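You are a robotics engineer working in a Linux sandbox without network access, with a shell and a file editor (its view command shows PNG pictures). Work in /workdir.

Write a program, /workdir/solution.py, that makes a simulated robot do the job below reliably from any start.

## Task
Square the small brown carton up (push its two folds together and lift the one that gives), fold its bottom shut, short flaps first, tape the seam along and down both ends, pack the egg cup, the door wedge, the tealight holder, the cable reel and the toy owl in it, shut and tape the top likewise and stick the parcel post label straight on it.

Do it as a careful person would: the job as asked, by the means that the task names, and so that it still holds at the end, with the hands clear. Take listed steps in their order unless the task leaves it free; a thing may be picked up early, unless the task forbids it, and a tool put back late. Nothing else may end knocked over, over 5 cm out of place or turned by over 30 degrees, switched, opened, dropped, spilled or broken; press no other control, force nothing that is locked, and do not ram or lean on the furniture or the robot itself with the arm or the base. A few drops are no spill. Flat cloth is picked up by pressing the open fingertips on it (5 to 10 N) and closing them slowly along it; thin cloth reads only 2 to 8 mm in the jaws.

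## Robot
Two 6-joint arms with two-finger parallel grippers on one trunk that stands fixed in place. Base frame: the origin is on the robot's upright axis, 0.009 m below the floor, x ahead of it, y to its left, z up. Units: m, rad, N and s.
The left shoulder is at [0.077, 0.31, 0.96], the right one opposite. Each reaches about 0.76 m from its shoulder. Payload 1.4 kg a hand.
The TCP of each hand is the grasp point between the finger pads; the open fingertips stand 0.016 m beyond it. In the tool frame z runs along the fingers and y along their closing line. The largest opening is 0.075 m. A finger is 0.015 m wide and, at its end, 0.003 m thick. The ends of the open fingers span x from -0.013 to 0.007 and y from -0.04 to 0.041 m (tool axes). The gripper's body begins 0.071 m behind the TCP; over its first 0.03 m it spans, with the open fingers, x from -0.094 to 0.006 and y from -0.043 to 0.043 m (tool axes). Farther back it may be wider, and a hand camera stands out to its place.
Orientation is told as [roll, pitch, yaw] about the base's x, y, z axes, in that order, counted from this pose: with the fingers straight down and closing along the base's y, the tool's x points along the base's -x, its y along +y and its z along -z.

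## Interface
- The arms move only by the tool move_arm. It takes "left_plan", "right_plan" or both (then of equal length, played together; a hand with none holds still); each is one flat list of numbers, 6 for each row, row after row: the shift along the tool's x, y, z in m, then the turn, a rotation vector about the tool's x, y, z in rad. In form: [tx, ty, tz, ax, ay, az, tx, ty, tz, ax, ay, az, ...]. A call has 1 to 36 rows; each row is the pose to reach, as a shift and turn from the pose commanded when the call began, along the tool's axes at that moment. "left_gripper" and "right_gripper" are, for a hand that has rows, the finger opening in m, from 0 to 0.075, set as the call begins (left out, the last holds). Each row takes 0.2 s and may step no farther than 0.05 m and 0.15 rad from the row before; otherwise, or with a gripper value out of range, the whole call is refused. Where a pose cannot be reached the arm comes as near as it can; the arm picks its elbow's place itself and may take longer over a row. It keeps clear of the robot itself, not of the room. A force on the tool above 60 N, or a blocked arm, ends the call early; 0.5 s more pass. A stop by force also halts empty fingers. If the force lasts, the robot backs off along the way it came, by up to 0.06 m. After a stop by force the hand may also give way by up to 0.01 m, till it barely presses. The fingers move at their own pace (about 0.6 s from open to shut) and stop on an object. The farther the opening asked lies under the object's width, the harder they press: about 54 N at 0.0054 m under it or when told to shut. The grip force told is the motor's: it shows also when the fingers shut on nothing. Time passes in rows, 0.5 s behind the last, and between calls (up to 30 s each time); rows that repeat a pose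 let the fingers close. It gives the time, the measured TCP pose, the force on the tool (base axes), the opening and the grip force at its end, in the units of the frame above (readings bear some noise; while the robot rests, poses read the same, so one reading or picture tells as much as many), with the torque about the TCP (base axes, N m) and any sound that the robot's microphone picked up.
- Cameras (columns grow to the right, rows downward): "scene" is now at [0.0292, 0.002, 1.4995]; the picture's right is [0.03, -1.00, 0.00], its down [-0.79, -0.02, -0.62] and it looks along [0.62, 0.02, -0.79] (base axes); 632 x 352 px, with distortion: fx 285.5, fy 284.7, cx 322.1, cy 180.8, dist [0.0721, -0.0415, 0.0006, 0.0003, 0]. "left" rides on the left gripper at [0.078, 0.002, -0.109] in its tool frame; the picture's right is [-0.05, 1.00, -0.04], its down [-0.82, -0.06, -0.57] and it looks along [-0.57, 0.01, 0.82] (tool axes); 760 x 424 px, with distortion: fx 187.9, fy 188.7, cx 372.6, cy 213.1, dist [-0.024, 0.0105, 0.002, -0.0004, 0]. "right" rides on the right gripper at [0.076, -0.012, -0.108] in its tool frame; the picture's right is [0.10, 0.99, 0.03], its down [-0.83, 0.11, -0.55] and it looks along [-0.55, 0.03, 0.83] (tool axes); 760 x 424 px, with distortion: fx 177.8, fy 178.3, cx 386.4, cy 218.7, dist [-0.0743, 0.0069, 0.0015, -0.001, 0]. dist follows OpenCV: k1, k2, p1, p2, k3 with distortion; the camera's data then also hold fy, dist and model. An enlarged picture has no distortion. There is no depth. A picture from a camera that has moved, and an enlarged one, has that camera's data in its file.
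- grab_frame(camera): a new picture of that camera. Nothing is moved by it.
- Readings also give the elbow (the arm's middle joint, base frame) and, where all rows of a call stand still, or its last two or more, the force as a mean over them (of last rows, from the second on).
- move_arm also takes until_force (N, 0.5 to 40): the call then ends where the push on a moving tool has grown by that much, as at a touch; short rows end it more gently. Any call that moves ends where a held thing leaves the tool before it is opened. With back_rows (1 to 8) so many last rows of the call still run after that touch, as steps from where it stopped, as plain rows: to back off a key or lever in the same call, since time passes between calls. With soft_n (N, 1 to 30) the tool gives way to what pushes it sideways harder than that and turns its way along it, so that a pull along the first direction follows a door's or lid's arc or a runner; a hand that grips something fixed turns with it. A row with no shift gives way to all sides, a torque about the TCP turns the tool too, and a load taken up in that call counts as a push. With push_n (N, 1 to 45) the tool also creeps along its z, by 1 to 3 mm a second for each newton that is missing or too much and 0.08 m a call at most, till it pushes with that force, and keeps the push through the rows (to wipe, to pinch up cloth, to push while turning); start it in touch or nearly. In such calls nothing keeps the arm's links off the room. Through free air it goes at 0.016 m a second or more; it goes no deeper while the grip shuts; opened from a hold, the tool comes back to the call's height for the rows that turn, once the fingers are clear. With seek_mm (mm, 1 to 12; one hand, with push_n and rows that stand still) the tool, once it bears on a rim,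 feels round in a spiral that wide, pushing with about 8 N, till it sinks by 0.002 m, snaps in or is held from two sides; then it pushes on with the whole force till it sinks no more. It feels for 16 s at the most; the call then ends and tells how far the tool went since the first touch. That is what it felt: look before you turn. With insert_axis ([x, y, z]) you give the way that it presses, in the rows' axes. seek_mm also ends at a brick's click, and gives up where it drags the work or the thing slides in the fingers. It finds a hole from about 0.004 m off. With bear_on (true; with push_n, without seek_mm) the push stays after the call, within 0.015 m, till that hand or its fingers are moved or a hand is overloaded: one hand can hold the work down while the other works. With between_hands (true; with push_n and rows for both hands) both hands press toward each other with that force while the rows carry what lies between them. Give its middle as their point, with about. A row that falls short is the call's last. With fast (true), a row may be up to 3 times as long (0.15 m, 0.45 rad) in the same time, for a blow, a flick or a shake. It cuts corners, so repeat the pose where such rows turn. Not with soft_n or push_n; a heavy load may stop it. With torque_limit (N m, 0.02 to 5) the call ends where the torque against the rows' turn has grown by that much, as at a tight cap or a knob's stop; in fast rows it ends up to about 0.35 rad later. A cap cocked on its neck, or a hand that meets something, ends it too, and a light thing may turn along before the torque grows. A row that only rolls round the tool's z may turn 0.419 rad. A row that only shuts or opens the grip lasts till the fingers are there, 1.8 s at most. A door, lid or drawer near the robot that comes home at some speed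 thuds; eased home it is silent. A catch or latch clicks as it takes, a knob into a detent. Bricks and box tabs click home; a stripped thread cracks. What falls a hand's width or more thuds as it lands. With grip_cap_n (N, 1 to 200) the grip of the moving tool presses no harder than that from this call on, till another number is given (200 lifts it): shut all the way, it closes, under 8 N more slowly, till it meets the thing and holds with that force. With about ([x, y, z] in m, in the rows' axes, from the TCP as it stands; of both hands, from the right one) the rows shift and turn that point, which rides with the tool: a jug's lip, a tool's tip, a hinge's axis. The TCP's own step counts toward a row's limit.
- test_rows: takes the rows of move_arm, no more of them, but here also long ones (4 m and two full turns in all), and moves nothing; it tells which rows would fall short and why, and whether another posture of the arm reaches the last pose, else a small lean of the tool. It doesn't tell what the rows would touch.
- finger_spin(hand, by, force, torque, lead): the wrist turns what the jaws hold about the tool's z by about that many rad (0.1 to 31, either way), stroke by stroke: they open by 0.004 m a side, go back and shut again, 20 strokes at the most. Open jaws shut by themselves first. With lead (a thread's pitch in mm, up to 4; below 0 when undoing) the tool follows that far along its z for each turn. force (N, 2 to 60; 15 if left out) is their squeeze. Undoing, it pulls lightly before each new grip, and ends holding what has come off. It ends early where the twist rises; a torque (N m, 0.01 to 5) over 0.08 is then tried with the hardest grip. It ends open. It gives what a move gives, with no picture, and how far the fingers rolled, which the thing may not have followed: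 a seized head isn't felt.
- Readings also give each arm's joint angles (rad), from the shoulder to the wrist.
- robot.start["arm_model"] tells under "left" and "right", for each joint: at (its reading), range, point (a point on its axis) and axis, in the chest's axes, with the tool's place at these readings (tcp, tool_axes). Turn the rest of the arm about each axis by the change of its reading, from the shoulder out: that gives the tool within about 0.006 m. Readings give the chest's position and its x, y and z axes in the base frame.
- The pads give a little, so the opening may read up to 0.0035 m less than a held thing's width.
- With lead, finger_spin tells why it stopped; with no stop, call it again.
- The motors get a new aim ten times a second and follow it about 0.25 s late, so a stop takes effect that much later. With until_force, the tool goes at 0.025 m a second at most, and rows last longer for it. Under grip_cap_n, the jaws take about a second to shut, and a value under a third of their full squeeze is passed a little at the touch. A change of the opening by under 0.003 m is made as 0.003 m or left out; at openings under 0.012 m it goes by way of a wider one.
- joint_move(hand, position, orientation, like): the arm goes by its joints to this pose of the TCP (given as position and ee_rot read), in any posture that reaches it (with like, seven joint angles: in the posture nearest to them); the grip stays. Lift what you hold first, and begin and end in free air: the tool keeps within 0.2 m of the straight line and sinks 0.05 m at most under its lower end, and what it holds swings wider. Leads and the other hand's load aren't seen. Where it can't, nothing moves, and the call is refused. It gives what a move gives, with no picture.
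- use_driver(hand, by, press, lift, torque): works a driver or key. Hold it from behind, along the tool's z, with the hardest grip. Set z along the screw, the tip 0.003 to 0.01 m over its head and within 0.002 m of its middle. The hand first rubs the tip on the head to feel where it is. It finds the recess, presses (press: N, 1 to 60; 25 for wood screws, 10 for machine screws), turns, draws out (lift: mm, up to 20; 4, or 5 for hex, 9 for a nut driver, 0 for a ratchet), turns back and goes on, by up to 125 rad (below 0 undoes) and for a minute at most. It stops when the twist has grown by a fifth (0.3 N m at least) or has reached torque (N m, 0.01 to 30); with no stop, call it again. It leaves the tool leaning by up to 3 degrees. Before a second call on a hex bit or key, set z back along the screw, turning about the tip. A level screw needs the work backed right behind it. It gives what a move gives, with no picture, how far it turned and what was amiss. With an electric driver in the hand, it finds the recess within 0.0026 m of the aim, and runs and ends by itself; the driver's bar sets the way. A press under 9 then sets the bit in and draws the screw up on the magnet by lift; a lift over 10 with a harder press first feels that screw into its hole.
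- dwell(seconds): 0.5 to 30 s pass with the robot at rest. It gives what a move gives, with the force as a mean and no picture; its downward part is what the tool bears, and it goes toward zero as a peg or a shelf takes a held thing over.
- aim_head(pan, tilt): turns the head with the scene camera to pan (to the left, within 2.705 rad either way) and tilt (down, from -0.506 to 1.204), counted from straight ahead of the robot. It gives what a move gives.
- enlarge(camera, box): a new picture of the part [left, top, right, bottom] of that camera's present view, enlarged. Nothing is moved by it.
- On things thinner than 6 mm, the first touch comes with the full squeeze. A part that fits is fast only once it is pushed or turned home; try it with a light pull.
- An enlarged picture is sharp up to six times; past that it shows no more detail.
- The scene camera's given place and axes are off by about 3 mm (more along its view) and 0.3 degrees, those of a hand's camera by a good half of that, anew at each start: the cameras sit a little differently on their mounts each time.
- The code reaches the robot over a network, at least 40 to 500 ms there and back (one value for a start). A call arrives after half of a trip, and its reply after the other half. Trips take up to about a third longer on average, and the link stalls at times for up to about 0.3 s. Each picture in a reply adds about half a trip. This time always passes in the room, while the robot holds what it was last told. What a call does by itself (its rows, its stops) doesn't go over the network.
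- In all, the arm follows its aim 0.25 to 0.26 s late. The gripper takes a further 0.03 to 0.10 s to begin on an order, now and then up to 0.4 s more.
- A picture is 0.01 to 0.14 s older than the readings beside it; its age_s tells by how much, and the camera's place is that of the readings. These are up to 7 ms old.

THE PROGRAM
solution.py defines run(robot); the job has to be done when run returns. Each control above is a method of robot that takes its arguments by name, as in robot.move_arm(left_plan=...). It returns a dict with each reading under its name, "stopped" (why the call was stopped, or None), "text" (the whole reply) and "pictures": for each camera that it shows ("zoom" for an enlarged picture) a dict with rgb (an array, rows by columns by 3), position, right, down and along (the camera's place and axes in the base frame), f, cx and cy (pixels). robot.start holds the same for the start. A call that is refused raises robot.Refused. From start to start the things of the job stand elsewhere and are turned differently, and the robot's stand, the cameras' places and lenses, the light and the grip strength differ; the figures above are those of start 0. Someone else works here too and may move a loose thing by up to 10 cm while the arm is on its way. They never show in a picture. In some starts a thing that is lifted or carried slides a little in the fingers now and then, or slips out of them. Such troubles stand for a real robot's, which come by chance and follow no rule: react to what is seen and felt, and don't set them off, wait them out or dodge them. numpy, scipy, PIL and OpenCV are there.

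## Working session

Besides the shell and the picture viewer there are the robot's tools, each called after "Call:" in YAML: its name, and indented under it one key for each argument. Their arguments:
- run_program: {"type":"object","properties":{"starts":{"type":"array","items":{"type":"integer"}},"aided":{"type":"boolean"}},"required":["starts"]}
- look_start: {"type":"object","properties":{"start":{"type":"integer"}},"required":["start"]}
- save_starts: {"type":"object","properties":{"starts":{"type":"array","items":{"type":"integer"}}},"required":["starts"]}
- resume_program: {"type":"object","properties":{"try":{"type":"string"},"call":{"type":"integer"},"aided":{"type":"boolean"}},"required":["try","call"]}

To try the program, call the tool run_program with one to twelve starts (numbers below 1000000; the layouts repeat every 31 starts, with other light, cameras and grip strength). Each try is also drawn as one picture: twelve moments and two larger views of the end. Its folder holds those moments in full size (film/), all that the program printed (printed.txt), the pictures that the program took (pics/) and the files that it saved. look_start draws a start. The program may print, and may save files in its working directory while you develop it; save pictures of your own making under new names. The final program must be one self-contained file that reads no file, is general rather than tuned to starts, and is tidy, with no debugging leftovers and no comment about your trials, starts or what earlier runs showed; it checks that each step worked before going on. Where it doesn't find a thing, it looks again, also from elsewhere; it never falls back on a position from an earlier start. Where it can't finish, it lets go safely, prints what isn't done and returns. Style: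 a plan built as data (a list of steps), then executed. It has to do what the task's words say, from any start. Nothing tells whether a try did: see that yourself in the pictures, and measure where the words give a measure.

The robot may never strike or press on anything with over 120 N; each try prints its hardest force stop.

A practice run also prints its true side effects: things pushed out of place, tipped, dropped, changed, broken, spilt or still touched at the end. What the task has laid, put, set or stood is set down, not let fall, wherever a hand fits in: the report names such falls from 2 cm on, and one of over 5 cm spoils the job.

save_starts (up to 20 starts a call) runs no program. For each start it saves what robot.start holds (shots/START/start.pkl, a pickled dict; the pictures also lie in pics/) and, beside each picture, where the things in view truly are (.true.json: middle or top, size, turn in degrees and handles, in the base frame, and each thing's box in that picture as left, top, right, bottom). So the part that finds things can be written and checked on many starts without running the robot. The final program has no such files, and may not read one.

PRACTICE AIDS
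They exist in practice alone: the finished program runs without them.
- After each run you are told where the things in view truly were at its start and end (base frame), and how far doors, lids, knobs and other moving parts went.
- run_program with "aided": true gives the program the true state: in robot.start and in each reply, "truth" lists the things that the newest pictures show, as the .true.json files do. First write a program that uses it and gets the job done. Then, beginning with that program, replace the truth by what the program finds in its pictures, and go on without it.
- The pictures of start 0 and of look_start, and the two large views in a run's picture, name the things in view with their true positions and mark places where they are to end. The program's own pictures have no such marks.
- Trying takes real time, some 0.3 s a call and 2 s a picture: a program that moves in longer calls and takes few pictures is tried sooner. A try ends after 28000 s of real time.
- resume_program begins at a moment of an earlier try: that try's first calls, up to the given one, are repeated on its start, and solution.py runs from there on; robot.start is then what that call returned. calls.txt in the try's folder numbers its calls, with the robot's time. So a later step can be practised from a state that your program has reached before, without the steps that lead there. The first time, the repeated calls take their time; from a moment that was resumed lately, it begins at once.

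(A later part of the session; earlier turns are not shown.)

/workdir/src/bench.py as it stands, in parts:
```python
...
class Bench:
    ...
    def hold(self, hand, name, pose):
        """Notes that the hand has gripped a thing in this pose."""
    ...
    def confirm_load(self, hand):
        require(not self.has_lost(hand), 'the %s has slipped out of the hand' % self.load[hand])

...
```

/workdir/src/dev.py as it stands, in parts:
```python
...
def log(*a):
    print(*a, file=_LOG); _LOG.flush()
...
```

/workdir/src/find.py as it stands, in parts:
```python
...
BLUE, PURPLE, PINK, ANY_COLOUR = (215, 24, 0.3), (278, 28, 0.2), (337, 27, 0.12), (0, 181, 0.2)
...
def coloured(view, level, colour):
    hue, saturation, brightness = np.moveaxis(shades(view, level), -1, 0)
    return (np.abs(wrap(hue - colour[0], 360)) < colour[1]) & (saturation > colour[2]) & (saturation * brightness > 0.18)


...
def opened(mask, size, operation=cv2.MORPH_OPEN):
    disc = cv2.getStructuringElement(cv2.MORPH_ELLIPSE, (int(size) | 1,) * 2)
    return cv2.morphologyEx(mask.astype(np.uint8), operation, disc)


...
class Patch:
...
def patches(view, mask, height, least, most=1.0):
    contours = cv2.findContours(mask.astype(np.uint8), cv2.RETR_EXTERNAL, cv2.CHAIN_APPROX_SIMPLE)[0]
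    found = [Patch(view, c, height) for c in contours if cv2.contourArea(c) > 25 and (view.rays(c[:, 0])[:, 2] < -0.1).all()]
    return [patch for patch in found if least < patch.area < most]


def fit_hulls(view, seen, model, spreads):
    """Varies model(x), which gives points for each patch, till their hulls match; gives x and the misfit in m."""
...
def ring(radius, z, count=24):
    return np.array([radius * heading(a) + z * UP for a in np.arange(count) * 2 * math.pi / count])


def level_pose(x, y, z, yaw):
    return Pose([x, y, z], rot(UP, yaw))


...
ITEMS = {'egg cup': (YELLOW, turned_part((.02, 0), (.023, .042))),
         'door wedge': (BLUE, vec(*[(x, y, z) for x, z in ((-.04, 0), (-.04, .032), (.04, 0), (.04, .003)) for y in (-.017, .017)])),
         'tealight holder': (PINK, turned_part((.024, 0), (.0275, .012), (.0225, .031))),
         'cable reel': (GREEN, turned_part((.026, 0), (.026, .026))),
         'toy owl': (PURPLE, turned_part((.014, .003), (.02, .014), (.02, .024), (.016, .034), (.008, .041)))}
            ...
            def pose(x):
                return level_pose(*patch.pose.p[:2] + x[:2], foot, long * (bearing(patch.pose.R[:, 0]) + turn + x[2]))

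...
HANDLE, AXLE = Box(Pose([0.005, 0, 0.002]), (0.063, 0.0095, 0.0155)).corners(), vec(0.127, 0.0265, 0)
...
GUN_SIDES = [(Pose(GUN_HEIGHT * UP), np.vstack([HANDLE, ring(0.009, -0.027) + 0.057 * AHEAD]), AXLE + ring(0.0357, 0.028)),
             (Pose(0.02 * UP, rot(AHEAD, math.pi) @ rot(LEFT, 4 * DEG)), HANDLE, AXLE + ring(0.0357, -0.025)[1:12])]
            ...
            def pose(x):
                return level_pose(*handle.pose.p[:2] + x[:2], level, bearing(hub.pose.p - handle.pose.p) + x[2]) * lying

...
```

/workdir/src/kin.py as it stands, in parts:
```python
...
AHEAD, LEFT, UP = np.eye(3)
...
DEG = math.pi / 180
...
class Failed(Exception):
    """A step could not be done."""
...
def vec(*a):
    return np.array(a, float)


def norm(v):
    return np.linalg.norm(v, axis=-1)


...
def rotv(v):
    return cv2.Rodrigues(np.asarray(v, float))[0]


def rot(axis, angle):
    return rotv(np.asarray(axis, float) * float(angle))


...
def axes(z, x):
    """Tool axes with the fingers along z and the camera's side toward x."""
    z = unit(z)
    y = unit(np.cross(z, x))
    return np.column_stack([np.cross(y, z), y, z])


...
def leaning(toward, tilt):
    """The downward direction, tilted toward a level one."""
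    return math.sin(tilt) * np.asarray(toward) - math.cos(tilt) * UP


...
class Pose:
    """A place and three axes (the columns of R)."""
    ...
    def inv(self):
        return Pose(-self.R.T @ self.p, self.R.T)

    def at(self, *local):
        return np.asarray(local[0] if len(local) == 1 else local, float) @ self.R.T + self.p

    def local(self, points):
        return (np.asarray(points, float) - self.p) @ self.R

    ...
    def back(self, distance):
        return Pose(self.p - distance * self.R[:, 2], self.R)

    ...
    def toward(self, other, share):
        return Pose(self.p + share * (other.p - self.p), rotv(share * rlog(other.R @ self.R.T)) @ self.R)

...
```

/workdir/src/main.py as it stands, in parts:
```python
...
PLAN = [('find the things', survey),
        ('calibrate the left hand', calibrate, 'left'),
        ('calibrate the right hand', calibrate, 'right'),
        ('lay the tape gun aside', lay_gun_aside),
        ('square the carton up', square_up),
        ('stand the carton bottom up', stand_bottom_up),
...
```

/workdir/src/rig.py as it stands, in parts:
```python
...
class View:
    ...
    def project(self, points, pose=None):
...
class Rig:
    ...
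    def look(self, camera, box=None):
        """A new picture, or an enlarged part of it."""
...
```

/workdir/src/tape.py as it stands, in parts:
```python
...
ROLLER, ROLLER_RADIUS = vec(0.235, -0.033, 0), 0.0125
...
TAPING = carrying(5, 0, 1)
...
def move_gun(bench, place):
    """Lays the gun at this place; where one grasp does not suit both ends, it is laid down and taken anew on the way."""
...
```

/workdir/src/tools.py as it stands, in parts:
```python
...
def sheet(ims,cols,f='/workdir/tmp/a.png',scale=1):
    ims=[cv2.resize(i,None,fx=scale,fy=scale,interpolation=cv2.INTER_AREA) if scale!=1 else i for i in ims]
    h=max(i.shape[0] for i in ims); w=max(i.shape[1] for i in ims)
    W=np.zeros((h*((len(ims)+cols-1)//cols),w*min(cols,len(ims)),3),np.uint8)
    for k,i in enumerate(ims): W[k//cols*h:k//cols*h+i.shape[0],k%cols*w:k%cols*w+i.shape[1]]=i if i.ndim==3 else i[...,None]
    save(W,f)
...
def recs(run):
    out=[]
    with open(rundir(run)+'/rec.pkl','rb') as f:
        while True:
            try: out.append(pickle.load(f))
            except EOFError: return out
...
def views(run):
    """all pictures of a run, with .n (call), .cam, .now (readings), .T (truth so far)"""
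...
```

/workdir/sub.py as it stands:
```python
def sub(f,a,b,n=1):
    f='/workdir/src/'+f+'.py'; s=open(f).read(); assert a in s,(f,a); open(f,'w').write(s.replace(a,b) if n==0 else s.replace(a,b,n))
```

View /workdir/tmp/a.png

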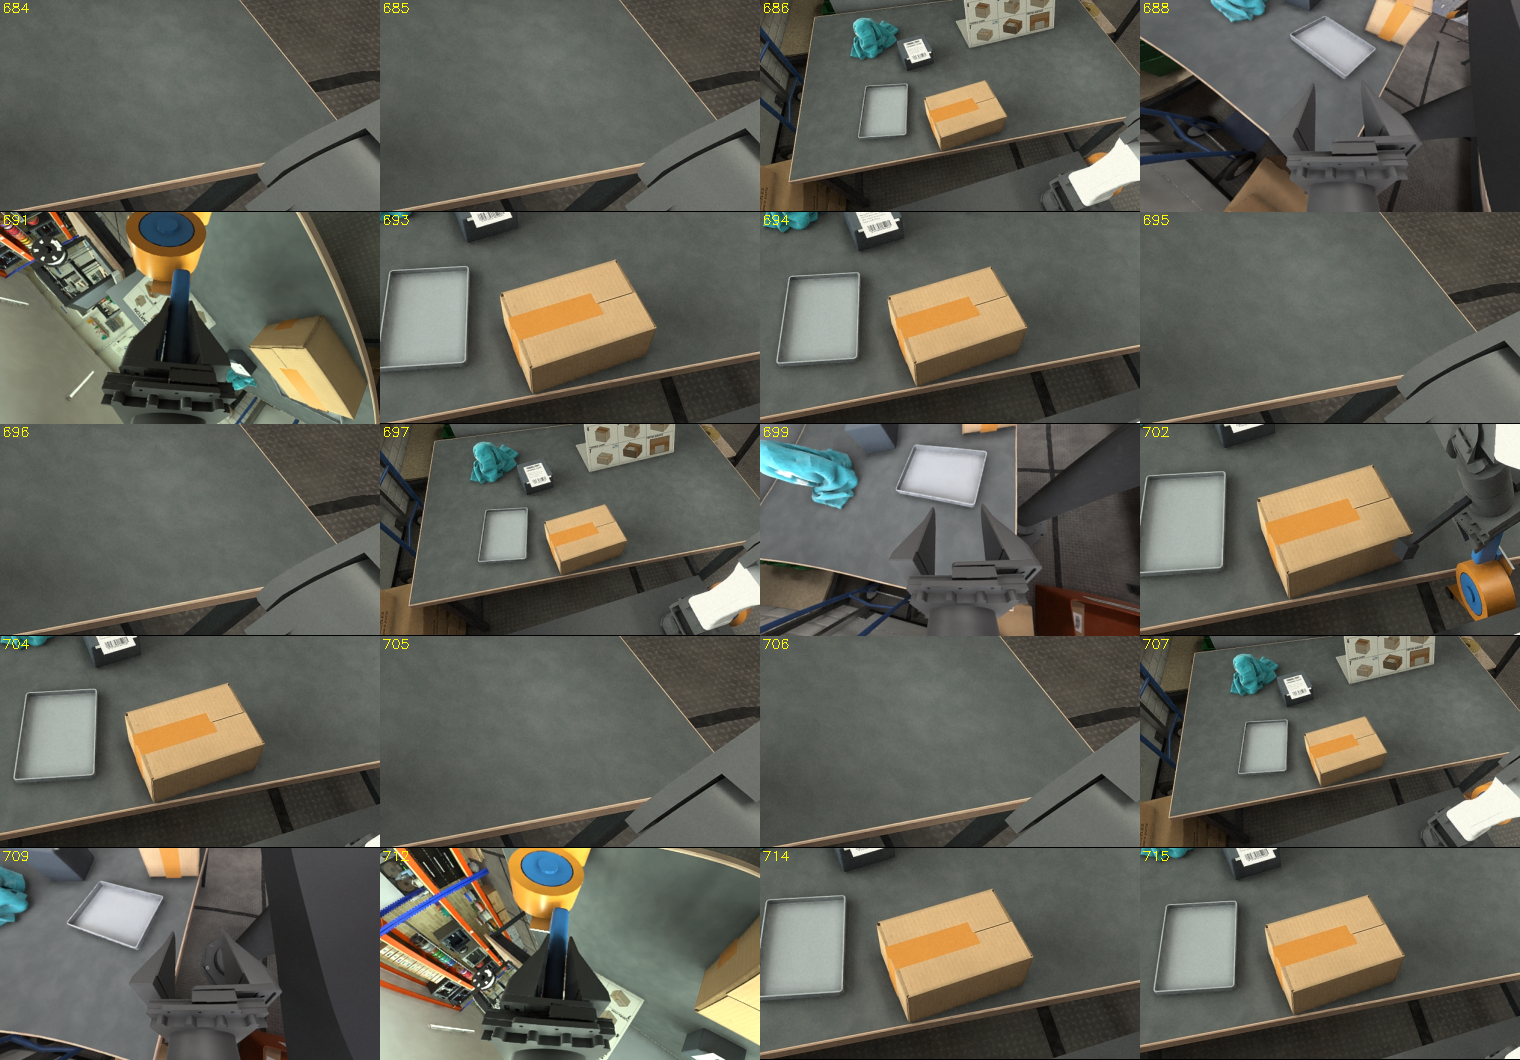

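```bash
cd /workdir && grep -n "def hidden" -A14 src/see.py; grep -n "def table_colour" -A16 src/see.py; grep -n "def balls" -B22 -A22 src/kin.py | sed -n 20,50p
```

```text
85:def hidden(view, points):
86-    """Which points the robot's arms hide in this picture."""
87-    middles, radii = view.arms
88-    d, m = points - view.pose.p, middles - view.pose.p
89-    along = unit(d) @ m.T
90-    return ((norm(m) ** 2 - along ** 2 < (radii + 0.004) ** 2) & (along > 0) & (along < norm(d)[:, None])
91-            & (norm(m) > radii + 0.04)).any(1)
92-
93-
94-def sample(image, pixels):
95-    pixels = np.asarray(pixels, np.float32)
96-    flat = pixels.reshape(len(pixels), -1, 2)
97-    values = cv2.remap(image, flat[..., 0], flat[..., 1], cv2.INTER_LINEAR, borderMode=cv2.BORDER_REPLICATE)
98-    return values.reshape(pixels.shape[:-1] + image.shape[2:])
99-
101:def table_colour(view, level):
102-    points = np.array([(x, y, level) for x in np.arange(0.36, 0.9, 0.015) for y in np.arange(-0.8, 0.4, 0.015)])
103-    points = points[view.shows(points) & ~hidden(view, points)]
104-    colours = sample(view.rgb, view.project(points)) + 1.0 if len(points) > 50 else view.rgb[::8, ::8].reshape(-1, 3) + 1.0
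105-    paleness = colours.min(1) / colours.max(1)
106-    colours = colours[paleness >= min(0.75, np.percentile(paleness, 90))]
107-    tint = colours[:, 0] / colours[:, 2]
108-    return np.median(colours[np.abs(tint - np.sort(tint)[len(tint) // 3]) < 0.08], 0)
109-
110-
111-def warmth(view, level):
112-    """A picture that is bright on cardboard and about zero on the table and all that is grey."""
113-    if not hasattr(view, 'warm'):
114-        grey = table_colour(view, level)
115-        rgb = cv2.GaussianBlur(view.rgb.astype(np.float32), (0, 0), 0.7)
116-        view.warm = rgb[..., 0] - np.float32(grey[0] / grey[2]) * rgb[..., 2]
117-    return view.warm
236-        at = p + np.einsum('...ij,...j->...i', R, point)
237-        return np.einsum('...ji,...i->...j', np.cross(shafts, at[..., None, :] - points), force)
238-
239:    def balls(self, q, opening, held=None):
240-        """Middles and radii of balls that cover the fingers (first), the hand, what it holds and the links."""
241-        p, R, points, _ = self.chain(q)
242-        finger = self.FINGER + [0, opening / 2, 0, 0]
243-        local = np.vstack([finger, finger * [1, -1, 1, 1], self.HAND] + ([] if held is None else [held]))
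244-        middles = [p[..., None, :] + np.einsum('...ij,kj->...ki', R, local[:, :3])]
245-        for joint, shares in ((1, (0.0, 0.25, 0.5, 0.75, 1.0)), (2, (0.25, 0.5, 0.75, 1.0))):
246-            a, b = points[..., joint, None, :], points[..., joint + 1, None, :]
247-            middles.append(a + vec(*shares)[:, None] * (b - a))
248-        return np.concatenate(middles, -2), np.r_[local[:, 3], .055, .05, .045, .045, .06, .065, .05, .04, .045]
```

```bash
cd /workdir && cat > tmp/e.py <<'E'
from sub import sub
sub('find','''# The label's axes''','''def see_grasp(view, level, hand, grasp):
    """From the camera of the hand that holds the gun, what has become of this grasp if the handle has slid in the jaws."""
    def slid(x):
        return grasp * Pose(x[:3], rotv(x[3:]))

    blue = opened(coloured(view, level, BLUE), 3)
    view.pose, view.arms = grasp * hand.inv() * view.pose, (np.zeros((0, 3)), np.zeros(0))
    fits = [fit_hulls(view, [hub], lambda x: [(grasp * slid(x).inv()).at(HUB)], vec(.004, .001, .004, .02, .15, .02))
            for hub in patches(view, blue, HUB[0, 2], 0.0008)]
    x, misfit = min(fits, key=lambda fit: fit[1], default=(0, 1))
    log('grasp', np.round(x * vec(1000, 1000, 1000, 57, 57, 57), 1), '%.4f' % misfit)  # DEV
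    return slid(x) if misfit < 0.003 else grasp


# The label's axes''')
sub('find','''vec(0.127, 0.0265, 0)
''','''vec(0.127, 0.0265, 0)
HUB = AXLE + ring(0.0357, 0.028)
''')
sub('find',"AHEAD]), AXLE + ring(0.0357, 0.028)),","AHEAD]), HUB),")
E
PYTHONPATH=. python3 tmp/e.py; cat > tmp/v.py <<'E'
import sys; sys.path.insert(0,'src')
from tools import *
import find; find.log=print
from find import *
def carrying(lean, roll=0, side=-1): return Pose([0.03, 0, -0.006], rot(AHEAD, roll * DEG) @ axes(leaning(AHEAD, lean * DEG), side * AHEAD))
T=carrying(5,0,1); ims=[]
for v in views('061_start12'):
    if v.cam=='right':
        hand=v.pose*v.mount.inv(); g=see_grasp(v,.735,hand,T); print(T.at(g.local(vec(.235,-.033,0))))
        im=v.rgb.copy()
        for P_,c in ((HUB,(255,0,0)),((T*g.inv()).at(HUB),(0,255,0)),((T*g.inv()).at(HANDLE),(0,255,0)),((T*g.inv()).at(AXLE+ring(.053,.024)),(0,255,255))):
            for u in v.project(P_): cv2.circle(im,(int(round(u[0])),int(round(u[1]))),1,c,-1)
        ims.append(im[:300,220:520])
sheet(ims,2,scale=2)
E
python3 tmp/v.py
```

```text
grasp [0. 0. 0. 0. 0. 0.] 1.0000
[ 0.235 -0.033  0.   ]
grasp [0. 0. 0. 0. 0. 0.] 1.0000
[ 0.235 -0.033  0.   ]
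```

View /workdir/tmp/a.png

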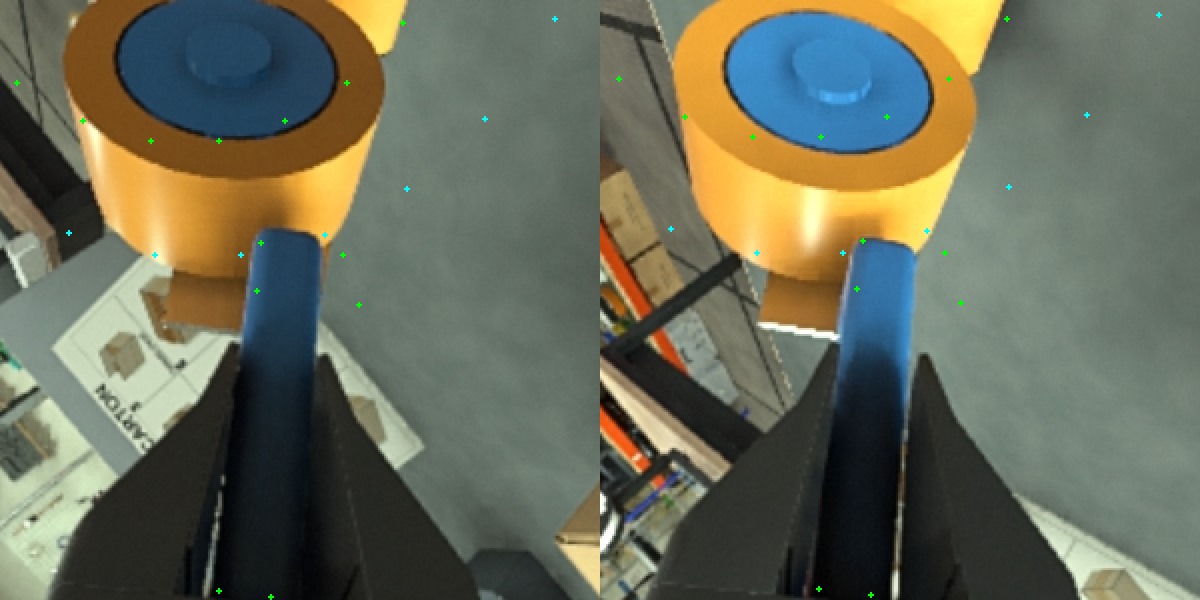

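```bash
cd /workdir && cat > tmp/e.py <<'E'
from sub import sub
sub('find','vec(.004, .001, .004, .02, .15, .02)','vec(.01, .001, .005, .02, .5, .02)')
sub('find','HUB[0, 2], 0.0008)','HUB[0, 2], 0.0002)')
E
PYTHONPATH=. python3 tmp/e.py; python3 tmp/v.py; grep -A3 '^#67[0-9] \|^#68[0-2] ' runs/060_start12/log.txt | grep -v '^carton\|^ *true\|^--' | cut -c1-150
```

```text
grasp [-18.5   0.2 -25.7  -0.1  56.5   0.5] 0.0003
[ 0.1387 -0.0311 -0.2048]
grasp [-20.7   0.  -33.1  -1.7  57.5  -0.9] 0.0004
[ 0.1297 -0.0312 -0.2134]
#670 move_arm t=1958.1 
     r [0.3841 -0.6688 0.7985 | -0.3 4.9 58.7] F[-1.0, 1.6, 0.6] w0.0527
#671 move_arm t=1959.7 
     r [0.3862 -0.6706 0.7637 | -0.6 4.9 58.7] F[0.9, 0.3, -0.5] w0.0527
#672 move_arm t=1961.9 {'grip_cap_n': 200, 'right_gripper': 0.0}
     r [0.3856 -0.6701 0.7614 | -0.7 4.9 58.7] F[0.1, 1.0, 0.7] w0.0218
take right tape gun 0.0218 0.0230 [ 1. -1.  3.]
#673 move_arm t=1963.7 
     r [0.3803 -0.6671 0.8214 | 0.7 5.1 58.9] F[0.3, 0.1, -4.3] w0.0218
choose lay_strip l [0, 35] 0.10 
#674 move_arm t=1970.1 {'left_gripper': 0.06}
     l [0.4164 -0.0904 0.9289 | -0.3 -34.7 -86.9] F[-2.1, 0.7, -0.1] w0.0593
#675 move_arm t=1974.1 
     r [0.5324 -0.6420 0.9829 | -43.5 -43.9 34.3] F[2.2, -1.9, 0.3] w0.0000
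     !! stopped in row 14 (right hand): the held thing left the tool; the commanded pose is now the measured one
#676 move_arm t=1980.5 
     l [0.0949 0.5206 1.0046 | 0.0 -0.4 74.7] F[1.3, 0.3, 1.0] w0.0593
#677 move_arm t=1985.1 
     r [0.4475 -0.4573 0.9771 | 89.9 -68.4 -85.3] F[1.3, -1.0, 0.6] w0.0000
#678 move_arm t=1991.5 {'left_gripper': 0.06}
     l [0.4153 -0.0868 0.9315 | -0.6 -34.7 -86.2] F[-1.2, 1.5, -0.1] w0.0593
#679 enlarge t=None {'camera': 'scene', 'box': [218, 116, 466, 254]}
XXXXX the tape gun has slipped out of the hand call 679
#680 enlarge t=None {'camera': 'scene', 'box': [231, 124, 453, 247]}
>>  [ 0.4 -1.4 -2.1] [-4.5 -0.2 -3.5] [0.499, -0.174, 0.785] -87.0 90 bbf:90 btf:90 bw:91 fbf:90 ftf:90 lbf:89 ltf:90 lw:88 rbf:89 rtf:90 rw:88
#681 move_arm t=1998.3 
     l [0.0959 0.5220 1.0059 | 0.0 -0.4 74.6] F[1.4, 0.6, 0.2] w0.0593
#682 move_arm t=2004.4 
     r [0.1027 -0.5173 0.9976 | 0.3 0.6 -74.4] F[-0.2, 0.5, -1.1] w0.0000
#683 enlarge t=None {'camera': 'scene', 'box': [218, 116, 466, 254]}
```

View /workdir/tmp/a.png

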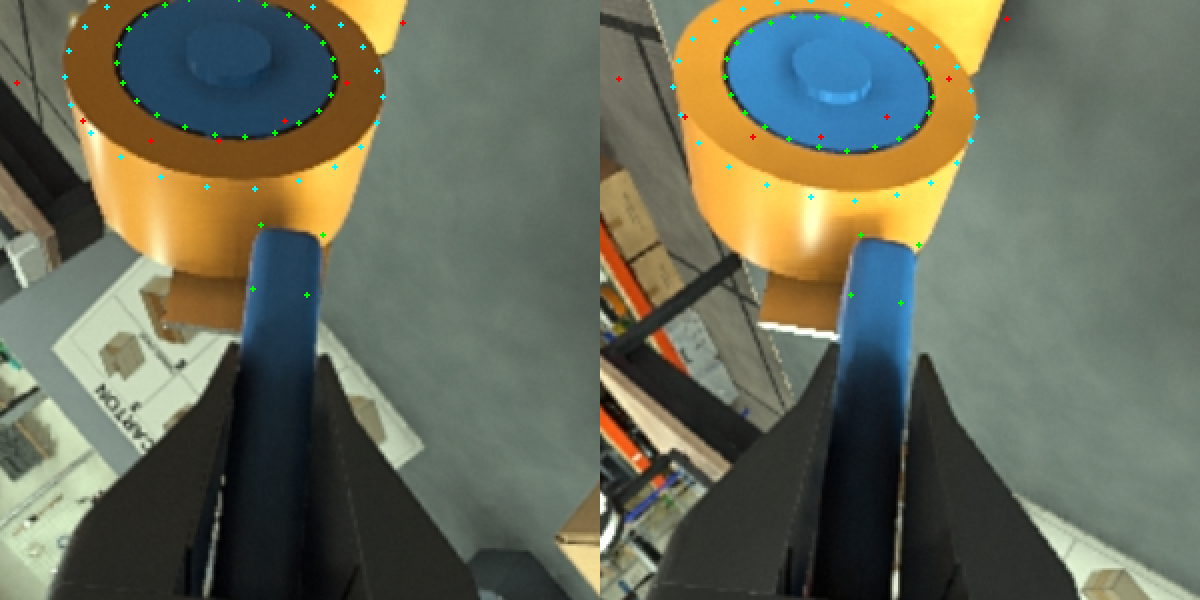

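```bash
cd /workdir && cat > tmp/e.py <<'E'
from sub import sub
sub('bench',"        del rig.obstacles[name]\n        if name in ITEMS","        rig.obstacles.pop(name, None)\n        if name in ITEMS")
sub('tape',"Pose([0.03, 0, -0.006], rot","Pose([0.037 + 0.007 * side, 0, -0.006], rot")
sub('tape','''    bench.confirm_load('right')
    stages''','''    confirm_grasp(bench)
    stages''')
sub('tape','''def lay_strip(''','''def confirm_grasp(bench):
    """Makes sure that the gun sits in the jaws as it was taken; if not, the table straightens it as it is laid back."""
    bench.confirm_load('right')
    grasp = see_grasp(bench.rig.look('right'), bench.level, bench.rig.pose('right'), TAPING)
    log('roller off', np.round(TAPING.at(grasp.local(ROLLER)) - ROLLER, 4))  # DEV
    if norm(grasp.local(ROLLER) - TAPING.local(ROLLER)) > 0.012 + 0.004 * bench.attempt:
        bench.hold('right', 'tape gun', bench.gun * grasp)
        bench.taken['right'] = bench.gun * TAPING.toward(grasp, 0.5)
        raise Failed('the tape gun has slid in the hand')


def lay_strip(''')
E
PYTHONPATH=. python3 tmp/e.py; cat > exp/flip.py <<'E'
def flip_test(bench):
    g=bench.gun_rest
    move_gun(bench, level_pose(.44,-.5,bench.level,-70*DEG)*GUN_SIDES[1][0])
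    move_gun(bench, g)
PLAN.insert(4,('flip',flip_test))
E
ls runs/05[4-8]*/ck_* | tr '\n' ' '; ./lg 057_start12 | grep ==== | head -6
```

```text
runs/054_start0/ck_103.pkl runs/054_start0/ck_14.pkl runs/054_start0/ck_209.pkl runs/054_start0/ck_221.pkl runs/054_start0/ck_237.pkl runs/054_start0/ck_40.pkl runs/054_start0/ck_66.pkl runs/054_start13/ck_17.pkl runs/054_start13/ck_40.pkl runs/054_start23/ck_121.pkl runs/054_start23/ck_132.pkl runs/054_start23/ck_14.pkl runs/054_start23/ck_37.pkl runs/054_start23/ck_59.pkl runs/054_start23/ck_75.pkl runs/054_start6/ck_103.pkl runs/054_start6/ck_113.pkl runs/054_start6/ck_14.pkl runs/054_start6/ck_37.pkl runs/054_start6/ck_59.pkl runs/054_start6/ck_75.pkl runs/054_start8/ck_126.pkl runs/054_start8/ck_138.pkl runs/054_start8/ck_17.pkl runs/054_start8/ck_40.pkl runs/054_start8/ck_62.pkl runs/054_start8/ck_78.pkl runs/054_start9/ck_14.pkl runs/054_start9/ck_165.pkl runs/054_start9/ck_176.pkl runs/054_start9/ck_37.pkl runs/054_start9/ck_60.pkl runs/054_start9/ck_76.pkl runs/055_start1/ck_14.pkl runs/055_start1/ck_37.pkl runs/055_start1/ck_59.pkl runs/055_start1/ck_76.pkl runs/055_start12/ck_14.pkl runs/055_start12/ck_38.pkl runs/055_start12/ck_60.pkl runs/055_start12/ck_76.pkl runs/055_start3/ck_14.pkl runs/055_start3/ck_37.pkl runs/055_start3/ck_60.pkl runs/055_start3/ck_77.pkl runs/055_start4/ck_14.pkl runs/055_start4/ck_37.pkl runs/055_start4/ck_60.pkl runs/055_start4/ck_76.pkl runs/055_start5/ck_114.pkl runs/055_start5/ck_14.pkl runs/055_start5/ck_61.pkl runs/055_start5/ck_85.pkl runs/055_start9/ck_14.pkl runs/055_start9/ck_37.pkl runs/055_start9/ck_60.pkl runs/055_start9/ck_77.pkl runs/056_start12/ck_105.pkl runs/056_start12/ck_116.pkl runs/056_start12/ck_14.pkl runs/056_start12/ck_38.pkl runs/056_start12/ck_60.pkl runs/056_start12/ck_76.pkl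 runs/056_start3/ck_14.pkl runs/056_start3/ck_37.pkl runs/056_start3/ck_60.pkl runs/056_start3/ck_77.pkl runs/058_start12/ck_116.pkl runs/058_start12/ck_163.pkl 
```

```bash
cd /workdir && ./mk FAILS=4 EXTRA=exp/flip.py; ./dry 6 3; grep "choose move_gun" tmp/fake{6,3}/log.txt | cut -c1-170
```

```text
6 sim 930 s, cpu 38 s 
  move_gun 7 [0.43 -0.60 0.76 | 0.0 4.0 -120.0] (-15, (68.0), 1) [-15, (112.0), 1] 9.64 [ 6.9 1197.3 2.1] 
  move_gun 1 [0.40 -0.62 0.77 58.0] (-15, (112.0), 1) [-15, (68.0), 1] 9.64 [ 3.7 12.6 0. ] 
  tape the bottom seam: XXXXX the tape gun has slid in the hand call 230 
  tape the bottom seam: XXXXX the tape gun has slid in the hand call 249 
  tape the bottom seam: XXXXX the tape gun has slid in the hand call 268 
  tape the bottom seam: XXXXX the tape gun has slid in the hand call 287
3 sim 901 s, cpu 35 s 
  move_gun 3 [0.35 -0.52 0.77 | 0.0 4.0 180.0] (5, (68.0), -1) [5, (112.0), -1] 9.19 [ 6.6 1196.8 2.1] 
  move_gun 1 [0.46 -0.56 0.78 66.0] (5, (112.0), -1) [5, (68.0), -1] 9.19 [ 3.6 12.2 0. ] 
  tape the bottom seam: XXXXX the tape gun has slid in the hand call 227 
  tape the bottom seam: XXXXX the tape gun has slid in the hand call 245 
  tape the bottom seam: XXXXX the tape gun has slid in the hand call 264 
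  tape the bottom seam: XXXXX the tape gun has slid in the hand call 283
tmp/fake6/log.txt:choose move_gun 1 [0.4000 -0.6200 0.7767 | 180.0 0.0 58.0] (25, np.float64(0.0), -1) [25, np.float64(0.0), -1] -0.70 [0.2 2.3 0. ]
tmp/fake6/log.txt:choose move_gun 7 [0.4350 -0.6056 0.7677 | 0.0 4.0 -120.0] (-15, np.float64(68.0), 1) [-15, np.float64(112.0), 1] 9.64 [   6.9 1197.3    2.1]
tmp/fake6/log.txt:choose move_gun 1 [0.4400 -0.5000 0.7677 | 0.0 4.0 110.0] (15, np.float64(180.0), -1) [15, np.float64(180.0), -1] -0.87 [0.1 2.1 0. ]
tmp/fake6/log.txt:choose move_gun 7 [0.4350 -0.6056 0.7677 | 0.0 4.0 -120.0] (15, np.float64(180.0), -1) [15, np.float64(180.0), -1] -0.87 [   0.  1197.3   12.6]
tmp/fake6/log.txt:choose move_gun 1 [0.4000 -0.6200 0.7767 | 180.0 0.0 58.0] (-15, np.float64(112.0), 1) [-15, np.float64(68.0), 1] 9.64 [ 3.7 12.6  0. ]
tmp/fake3/log.txt:choose move_gun 1 [0.4600 -0.5600 0.7837 | 180.0 0.0 66.0] (25, np.float64(0.0), -1) [25, np.float64(0.0), -1] -0.70 [0.2 2.3 0. ]
tmp/fake3/log.txt:choose move_gun 3 [0.3550 -0.5200 0.7747 | 0.0 4.0 180.0] (5, np.float64(68.0), -1) [5, np.float64(112.0), -1] 9.19 [   6.6 1196.8    2.1]
tmp/fake3/log.txt:choose move_gun 1 [0.4400 -0.5000 0.7747 | 0.0 4.0 110.0] (15, np.float64(180.0), -1) [15, np.float64(180.0), -1] -0.90 [0.  2.1 0. ]
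tmp/fake3/log.txt:choose move_gun 3 [0.3550 -0.5200 0.7747 | 0.0 4.0 180.0] (15, np.float64(180.0), -1) [15, np.float64(180.0), -1] -0.90 [   0.  1196.8   12.2]
tmp/fake3/log.txt:choose move_gun 1 [0.4600 -0.5600 0.7837 | 180.0 0.0 66.0] (5, np.float64(112.0), -1) [5, np.float64(68.0), -1] 9.19 [ 3.6 12.2  0. ]
```

```bash
cd /workdir && cat > tmp/e.py <<'E'
from sub import sub
sub('tape',"0, -0.006], rot(AHEAD","0, -0.006 * abs(math.cos(roll * DEG))], rot(AHEAD")
sub('tape',"rated[0][1][hold], list(rated[stop][1][hold])","vec(*rated[0][1][hold]), vec(*rated[stop][1][hold]).tolist()")
sub('fake',"g['fit_arm']=","g['see_grasp']=lambda *a:a[-1]; g['fit_arm']=")
E
PYTHONPATH=. python3 tmp/e.py; ./mk FAILS=4 EXTRA=exp/flip.py; ./dry 6 3
```

```text
6 sim 2088 s, cpu 65 s 
  move_gun 7 [0.43 -0.60 0.76 | 0.0 4.0 -120.0] [-15. 68. 1.] [-15.0, 112.0, 1.0] 9.21 [ 4.6 1191.4 2.1] 
  move_gun 1 [0.40 -0.62 0.77 58.0] [-15. 112. 1.] [-15.0, 68.0, 1.0] 9.21 [ 5.6 12.2 0. ]
3 sim 2092 s, cpu 69 s 
  move_gun 3 [0.35 -0.52 0.77 | 0.0 4.0 180.0] [ 5. 68. -1.] [5.0, 112.0, -1.0] 8.93 [ 4.3 1190.8 2.1] 
  move_gun 1 [0.46 -0.56 0.78 66.0] [ 5. 112. -1.] [5.0, 68.0, -1.0] 8.93 [ 5.7 11.9 0. ]
```

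Call:
run_program:
  starts: [6,3]
  aided: true

```text
start 6: the program ran to its end; ended at 2211 s after 774 calls; force stops 0; side effects: none; picture: runs/062_start6/film.png
truly, at the start (base frame, m): small brown carton middle [0.425, -0.142, 0.747], turned -108.0 degrees; egg cup middle [0.553, 0.073, 0.771], turned -117.0 degrees; small brown carton inside top [0.382, -0.128, 0.823], turned -108.0 degrees; door wedge middle [0.495, 0.215, 0.765], turned -164.0 degrees; tealight holder middle [0.479, 0.135, 0.765], turned 154.0 degrees; cable reel middle [0.552, 0.139, 0.762], turned 97.0 degrees; toy owl middle [0.485, 0.058, 0.77], turned -80.0 degrees; parcel post label middle [0.663, -0.077, 0.82], turned -96.0 degrees; small brown carton left bottom flap middle [0.354, -0.083, 0.753], turned to 0.0 degrees (shut 90.0, open 0.0); small brown carton front bottom flap middle [0.34, -0.115, 0.747], turned to 0.0 degrees (shut 90.0, open 0.0); small brown carton left wall middle [0.435, -0.108, 0.753], turned to 2.0 degrees (shut 90.0, open 0.0); small brown carton back bottom flap middle [0.295, -0.258, 0.756], turned to 0.0 degrees (shut 90.0, open 0.0); small brown carton back wall middle [0.379, -0.285, 0.756], turned to 178.0 degrees (shut 90.0, open 0.0); small brown carton right bottom flap middle [0.288, -0.292, 0.749], turned to -0.0 degrees (shut 90.0, open 0.0); small brown carton left top flap middle [0.516, -0.134, 0.753], turned to 0.0 degrees (shut 90.0, open 0.0); small brown carton front top flap middle [0.509, -0.168, 0.747], turned to 0.0 degrees (shut 90.0, open 0.0)
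truly, at the end (base frame, m): small brown carton middle [0.284, -0.182, 0.797], turned 84.0 degrees; small brown carton inside top [0.361, -0.19, 0.753], turned 84.0 degrees; toy owl middle [0.396, -0.153, 0.773], turned -24.0 degrees; parcel post label middle [0.663, -0.077, 0.82], turned -96.0 degrees; small brown carton left wall middle [0.349, -0.3, 0.797], turned to 88.8 degrees (shut 90.0, open 0.0); small brown carton left top flap middle [0.352, -0.262, 0.845], turned to 88.0 degrees (shut 90.0, open 0.0); blue tape gun middle [0.367, -0.711, 0.774], turned -121.0 degrees; small brown carton front top flap middle [0.315, -0.185, 0.871], turned to 53.2 degrees (shut 90.0, open 0.0); small brown carton left bottom flap middle [0.352, -0.262, 0.75], turned to 89.7 degrees (shut 90.0, open 0.0)
truly, parts that move: small brown carton left bottom flap turns from 90 (shut) to 0 (open) degrees: 0 at the start, -0.9 to 159 on the way, 89.7 at the end; small brown carton front bottom flap turns from 90 (shut) to 0 (open) degrees: 0 at the start, -2.4 to 90.6 on the way, 90 at the end; small brown carton left wall turns from 90 (shut) to 0 (open) degrees: 2 at the start, 2 to 135 on the way, 88.8 at the end; small brown carton back bottom flap turns from 90 (shut) to 0 (open) degrees: 0 at the start, -17.5 to 90.6 on the way, 90 at the end; small brown carton back wall turns from 90 (shut) to 0 (open) degrees: 178 at the start, 45 to 178 on the way, 91.2 at the end; small brown carton right bottom flap turns from 90 (shut) to 0 (open) degrees: -0 at the start, -0 to 149.3 on the way, 89.7 at the end; small brown carton left top flap turns from 90 (shut) to 0 (open) degrees: 0 at the start, 0 to 138.8 on the way, 88 at the end; small brown carton front top flap turns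 from 90 (shut) to 0 (open) degrees: 0 at the start, -1.1 to 90.3 on the way, 53.2 at the end
flip: the tape gun is not in the hand
square the carton up: a fingertip has slipped off its fold
tape the bottom seam from the other end: the tape gun has slid in the hand
tape the top seam from one end: the tape gun has slid in the hand

start 3: the program ran to its end; ended at 1276 s after 453 calls; force stops 0; side effects: none; picture: runs/062_start3/film.png
truly, at the start (base frame, m): small brown carton middle [0.396, -0.068, 0.746], turned -95.0 degrees; egg cup middle [0.378, 0.333, 0.771], turned 122.0 degrees; small brown carton inside top [0.352, -0.065, 0.823], turned -95.0 degrees; door wedge middle [0.343, 0.177, 0.764], turned 136.0 degrees; tealight holder middle [0.402, 0.225, 0.765], turned -14.0 degrees; cable reel middle [0.331, 0.258, 0.762], turned -177.0 degrees; toy owl middle [0.461, 0.284, 0.767], turned 38.0 degrees; parcel post label middle [0.613, 0.117, 0.82], turned -82.0 degrees; small brown carton left bottom flap middle [0.315, -0.026, 0.753], turned to 0.0 degrees (shut 90.0, open 0.0); small brown carton front bottom flap middle [0.308, -0.061, 0.746], turned to 0.0 degrees (shut 90.0, open 0.0); order tray middle [0.384, 0.242, 0.752], turned -39.0 degrees; small brown carton left wall middle [0.399, -0.033, 0.753], turned to 2.0 degrees (shut 90.0, open 0.0); small brown carton back bottom flap middle [0.295, -0.21, 0.756], turned to 0.0 degrees (shut 90.0, open 0.0); small brown carton back wall middle [0.383, -0.218, 0.756], turned to 178.0 degrees (shut 90.0, open 0.0); small brown carton left top flap middle [0.484, -0.041, 0.753], turned to 0.0 degrees (shut 90.0, open 0.0); small brown carton front top flap middle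 [0.485, -0.076, 0.746], turned to 0.0 degrees (shut 90.0, open 0.0)
truly, at the end (base frame, m): small brown carton middle [0.453, -0.191, 0.871], turned 88.0 degrees; egg cup middle [0.378, 0.333, 0.771], turned 122.0 degrees; small brown carton inside top [0.376, -0.189, 0.916], turned 88.0 degrees; door wedge middle [0.343, 0.177, 0.764], turned 136.0 degrees; tealight holder middle [0.402, 0.225, 0.765], turned -14.0 degrees; cable reel middle [0.331, 0.258, 0.762], turned -177.0 degrees; toy owl middle [0.461, 0.284, 0.767], turned 38.0 degrees; parcel post label middle [0.613, 0.117, 0.82], turned -82.0 degrees; order tray middle [0.384, 0.242, 0.752], turned -39.0 degrees; blue tape gun middle [0.346, -0.702, 0.789], turned 75.0 degrees; small brown carton left wall middle [0.373, -0.304, 0.871], turned to 92.2 degrees (shut 90.0, open 0.0); small brown carton left bottom flap middle [0.373, -0.265, 0.916], turned to 92.9 degrees (shut 90.0, open 0.0); small brown carton back wall middle [0.299, -0.193, 0.871], turned to 87.8 degrees (shut 90.0, open 0.0); small brown carton left top flap middle [0.373, -0.302, 0.786], turned to 2.5 degrees (shut 90.0, open 0.0); small brown carton back bottom flap middle [0.338, -0.194, 0.922], turned to 90.4 degrees (shut 90.0, open 0.0); small brown carton back top flap middle [0.3, -0.193, 0.782], turned to 1.0 degrees (shut 90.0, open 0.0)
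truly, parts that move: small brown carton left bottom flap turns from 90 (shut) to 0 (open) degrees: 0 at the start, -1 to 152.9 on the way, 92.9 at the end; small brown carton front bottom flap turns from 90 (shut) to 0 (open) degrees: 0 at the start, -2.3 to 90.6 on the way, 90.4 at the end; small brown carton left wall turns from 90 (shut) to 0 (open) degrees: 2 at the start, 2 to 135 on the way, 92.2 at the end; small brown carton back bottom flap turns from 90 (shut) to 0 (open) degrees: 0 at the start, -15.4 to 90.8 on the way, 90.4 at the end; small brown carton back wall turns from 90 (shut) to 0 (open) degrees: 178 at the start, 45 to 178 on the way, 87.8 at the end; small brown carton left top flap turns from 90 (shut) to 0 (open) degrees: 0 at the start, 0 to 2.5 on the way, 2.5 at the end; small brown carton front top flap turns from 90 (shut) to 0 (open) degrees: 0 at the start, -3.5 to 1.8 on the way, -0.1 at the end; small brown carton back top flap turns from 90 (shut) to 0 (open) degrees: 0 at the start, 0 to 1.6 on the way, 1 at the end
tape the bottom seam from one end: the tape gun has slid in the hand
tape the bottom seam from one end: the tape gun has slid in the hand
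tape the bottom seam from the other end: the tape has not stuck to the seam
tape the bottom seam from the other end: the move was stopped: stopped in row 5 (right hand): the held thing left the tool; the commanded pose is now the measured one
```

```bash
cd /workdir; for s in 6 3; do ./lg 062_start$s 130 | grep  '^=====\|XXXX\|^grasp\|^roller\|^tape\|^take\|hover\|snap\|thud' | sed 's/attempt/a/; s/cpu.*//'| awk '/flip|tape the/{p=1} /square|turn the|pack|fold/{p=0} p'; done
```

```text
===== flip a 0 call 76 t 138.6 
hover tape gun [-5 -8 0] 1.9
take right tape gun 0.034 0.032 [3 -3 12]
hover tape gun [-3 3 0] 1.3
take right tape gun 0.021 0.023 [0 -2 8]
hover tape gun [-1 -3 0] 0.9
take right tape gun 0.021 0.023 [0 0 8]
hover tape gun [0 0 0] 0.0
take right tape gun 0.0 0.032 [2 -4 10]
XXXXX the tape gun is not in the hand call 138
===== flip a 1 call 142 t 301.5 
hover tape gun [2 -2 0] 1.7
take right tape gun 0.023 0.023 [4 -8 13]
hover tape gun [0 -2 0] 0.3
take right tape gun 0.021 0.023 [-1 1 8]
hover tape gun [0 0 0] 0.0
take right tape gun 0.034 0.032 [2 -4 10]
===== tape the bottom seam from one end a 0 call 329 t 955.6 
hover tape gun [1 -8 0] 0.7
take right tape gun 0.021 0.023 [2 -1 4]
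grasp [-0.4 0 -0.2 0 2 0 ] 0.0000
roller off [0.000 0.000 -0.006]
 !! heard: snap
tape [0.32 0.32 0.34 0.36 0.72 0.68]
tape [0.61 0.63 0.61]
===== tape the bottom seam from the other end a 0 call 387 t 1123.1 
hover tape gun [0 -8 0] 0.8
take right tape gun 0.021 0.023 [0 0 5]
grasp [0.3 0.1 -0.4 0 3.5 0.3] 0.0001
roller off [-0.000 0.001 -0.012 ]
XXXXX the tape gun has slid in the hand call 402
===== tape the bottom seam from the other end a 1 call 411 t 1182.8 
hover tape gun [0 -8 0] 0.7
take right tape gun 0.021 0.023 [1 0 6]
grasp [0.9 0.1 -0.4 0 4.1 0.3] 0.0001
roller off [-0.000 0.001 -0.014]
 !! heard: snap
tape [0.05 0.1 0.17 0.21 0.24 0.28]
tape [0.25 0.72 0.72]
===== tape the top seam from one end a 0 call 751 t 2154.0 
hover tape gun [1 -8 0] 0.7
take right tape gun 0.021 0.023 [0 0 6]
grasp [0.3 0.1 -0.4 0 4.5 0.2] 0.0001
roller off [-0.000 0.000 -0.015]
XXXXX the tape gun has slid in the hand call 764
===== tape the top seam from one end a 1 call 773 t 2207.0 
===== flip a 0 call 77 t 136.3 
hover tape gun [0 0 0] 0.2
take right tape gun 0.039 0.032 [0 -2 5]
hover tape gun [0 0 0] 0.1
take right tape gun 0.021 0.023 [1 -2 6]
hover tape gun [0 -2 0] 0.2
take right tape gun 0.022 0.023 [3 0 8]
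hover tape gun [0 0 0] 0.1
take right tape gun 0.041 0.032 [2 1 5]
hover tape gun [0 -5 0] 0.8
take right tape gun 0.021 0.023 [1 0 6]
===== tape the bottom seam from one end a 0 call 287 t 814.5 
hover tape gun [5 -7 0] 0.7
take right tape gun 0.022 0.023 [0 0 4]
grasp [-2.3 0.3 -0.1 0 4.4 0.5] 0.0001
roller off [0.002 0.002 -0.014]
XXXXX the tape gun has slid in the hand call 301
===== tape the bottom seam from one end a 1 call 311 t 878.5 
hover tape gun [3 -7 0] 0.7
take right tape gun 0.022 0.023 [3 0 5]
grasp [-1.3 0.3 -0.2 0 4.8 0.5] 0.0001
roller off [0.001 0.002 -0.016]
XXXXX the tape gun has slid in the hand call 325
===== tape the bottom seam from one end a 2 call 335 t 942.3 
hover tape gun [3 -8 0] 0.7
take right tape gun 0.021 0.023 [1 1 5]
grasp [-1.8 0.2 -0.2 0 3.2 0.4] 0.0001
roller off [0.002 0.001 -0.010]
 !! heard: snap
tape [0.04 0.08 0.14 0.2 0.24 0.29]
tape [0.72 0.72 0.72]
===== tape the bottom seam from the other end a 0 call 398 t 1125.3 
hover tape gun [3 -7 0] 0.6
take right tape gun 0.022 0.023 [2 0 5]
grasp [-1.8 0.2 -0.2 0 3.1 0.3] 0.0001
roller off [0.002 0.001 -0.010]
 !! heard: snap
tape [-0.04 0.01 0.07 0.13 0.18 0.24]
XXXXX the tape has not stuck to the seam call 430
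===== tape the bottom seam from the other end a 1 call 432 t 1220.0 
hover tape gun [3 -7 0] 0.7
take right tape gun 0.021 0.023 [1 1 4]
grasp [-2.5 0.2 0.2 0 2.9 0.5] 0.0001
roller off [0.002 0.001 -0.009]
XXXXX the move was stopped: stopped in row 5 (right hand): the held thing left the tool; the commanded pose is now the measured on
===== tape the bottom seam from the other end a 2 call 452 t 1272.9 
```

```bash
cd /workdir && grep -A2 '^#44[5-9] ' runs/062_start3/log.txt | grep -v '^carton\|^ *true\|^--\|^>>' | cut -c1-150; cat > tmp/v.py <<'E'
import sys; sys.path.insert(0,'src')
from tools import *
ims=[]
for r,ns in (('062_start3',range(424,431)),('062_start6',range(430,442))):
  for v in views(r):
    if v.n in ns: print(r,v.n,v.cam); ims.append(v.rgb)
sheet(ims,3,scale=.66)
E
python3 tmp/v.py
```

```text
#445 grab_frame t=None {'camera': 'right'}
grasp [-2.5  0.2  0.2  0.   2.9  0.5] 0.0001
roller off [ 0.0028  0.0019 -0.0094]
#446 move_arm t=1254.9 
     l [0.3745 -0.0884 0.9412 | -2.3 -43.4 -89.6] F[-0.5, 1.4, 21.1] w0.0597
#447 move_arm t=1257.0 
     r [0.3799 -0.4220 1.0873 | 89.6 -66.7 -87.2] F[-0.2, 0.2, -0.7] w0.0000
     !! stopped in row 5 (right hand): the held thing left the tool; the commanded pose is now the measured one
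#448 enlarge t=None {'camera': 'scene', 'box': [242, 123, 425, 225]}
#449 move_arm t=1261.7 
     l [0.3796 -0.0760 1.1569 | 28.7 -64.9 -117.3] F[-0.1, 0.1, -0.5] w0.0598
#450 move_arm t=1268.0 
062_start3 427 scene
062_start3 429 right
062_start6 438 scene
062_start6 440 right
```

View /workdir/tmp/a.png

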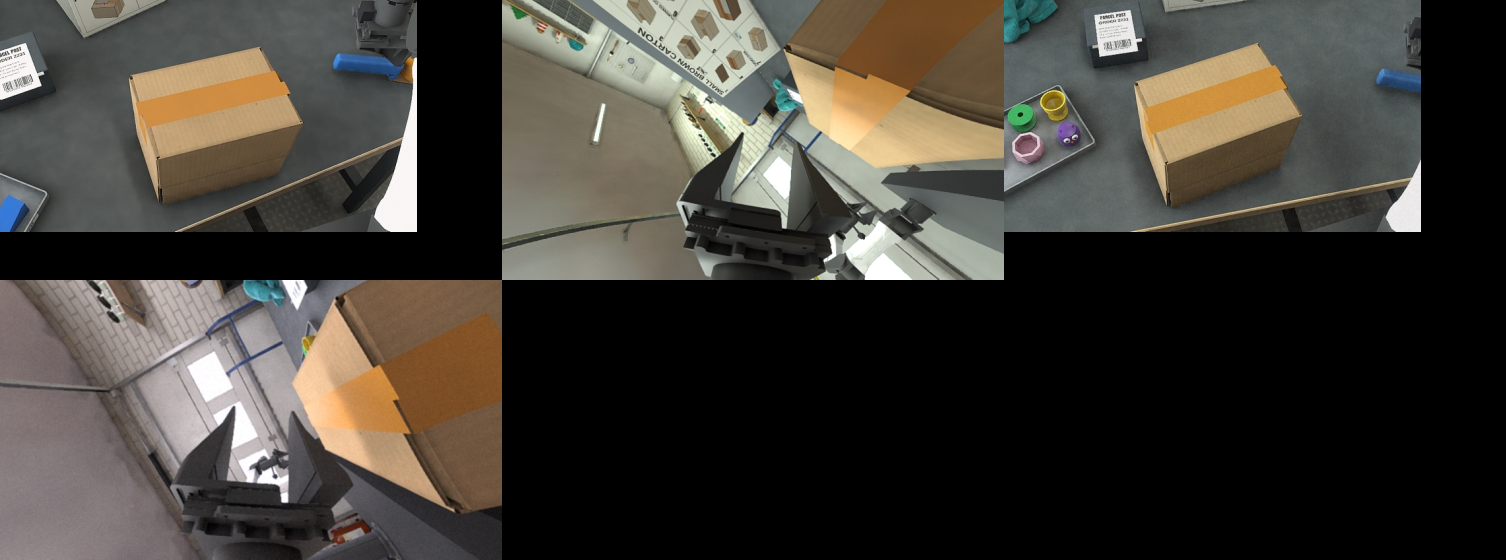

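```bash
cd /workdir && ls runs/062_start3/film | tail -5; cat > tmp/v.py <<'E'
import sys; sys.path.insert(0,'src')
from tools import *
for r in recs('062_start3')[-8:]:
    for t in r.get('truth',[]):
        if 'gun' in t['name']: print(r['n'],t)
fs=sorted(glob.glob('runs/062_start3/film/*'))[-3:]
sheet([np.array(Image.open(f).convert('RGB')) for f in fs[1:]],2,scale=.7)
E
python3 tmp/v.py
```

```text
07_600s.png
08_744s.png
09_887s.png
10_1106s.png
11_1276s.png
445 {'name': 'blue tape gun', 'centre': [0.371, -0.447, 1.004], 'size': [0.307, 0.125, 0.058], 'yaw': 86.0, 'tilt': 92, 'foot_top_z': [0.838, 1.17], 'handles': [[0.368, -0.472, 1.095]]}
446 {'name': 'blue tape gun', 'centre': [0.37, -0.447, 1.004], 'size': [0.307, 0.125, 0.058], 'yaw': 86.0, 'tilt': 92, 'foot_top_z': [0.838, 1.17], 'handles': [[0.367, -0.472, 1.096]]}
451 {'name': 'blue tape gun', 'centre': [0.346, -0.702, 0.789], 'size': [0.307, 0.125, 0.058], 'yaw': 75.0, 'tilt': 90, 'foot_top_z': [0.662, 0.917], 'handles': [[0.322, -0.789, 0.76]]}
452 {'name': 'blue tape gun', 'centre': [0.346, -0.702, 0.789], 'size': [0.307, 0.125, 0.058], 'yaw': 75.0, 'tilt': 90, 'foot_top_z': [0.662, 0.917], 'handles': [[0.322, -0.789, 0.76]]}
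```

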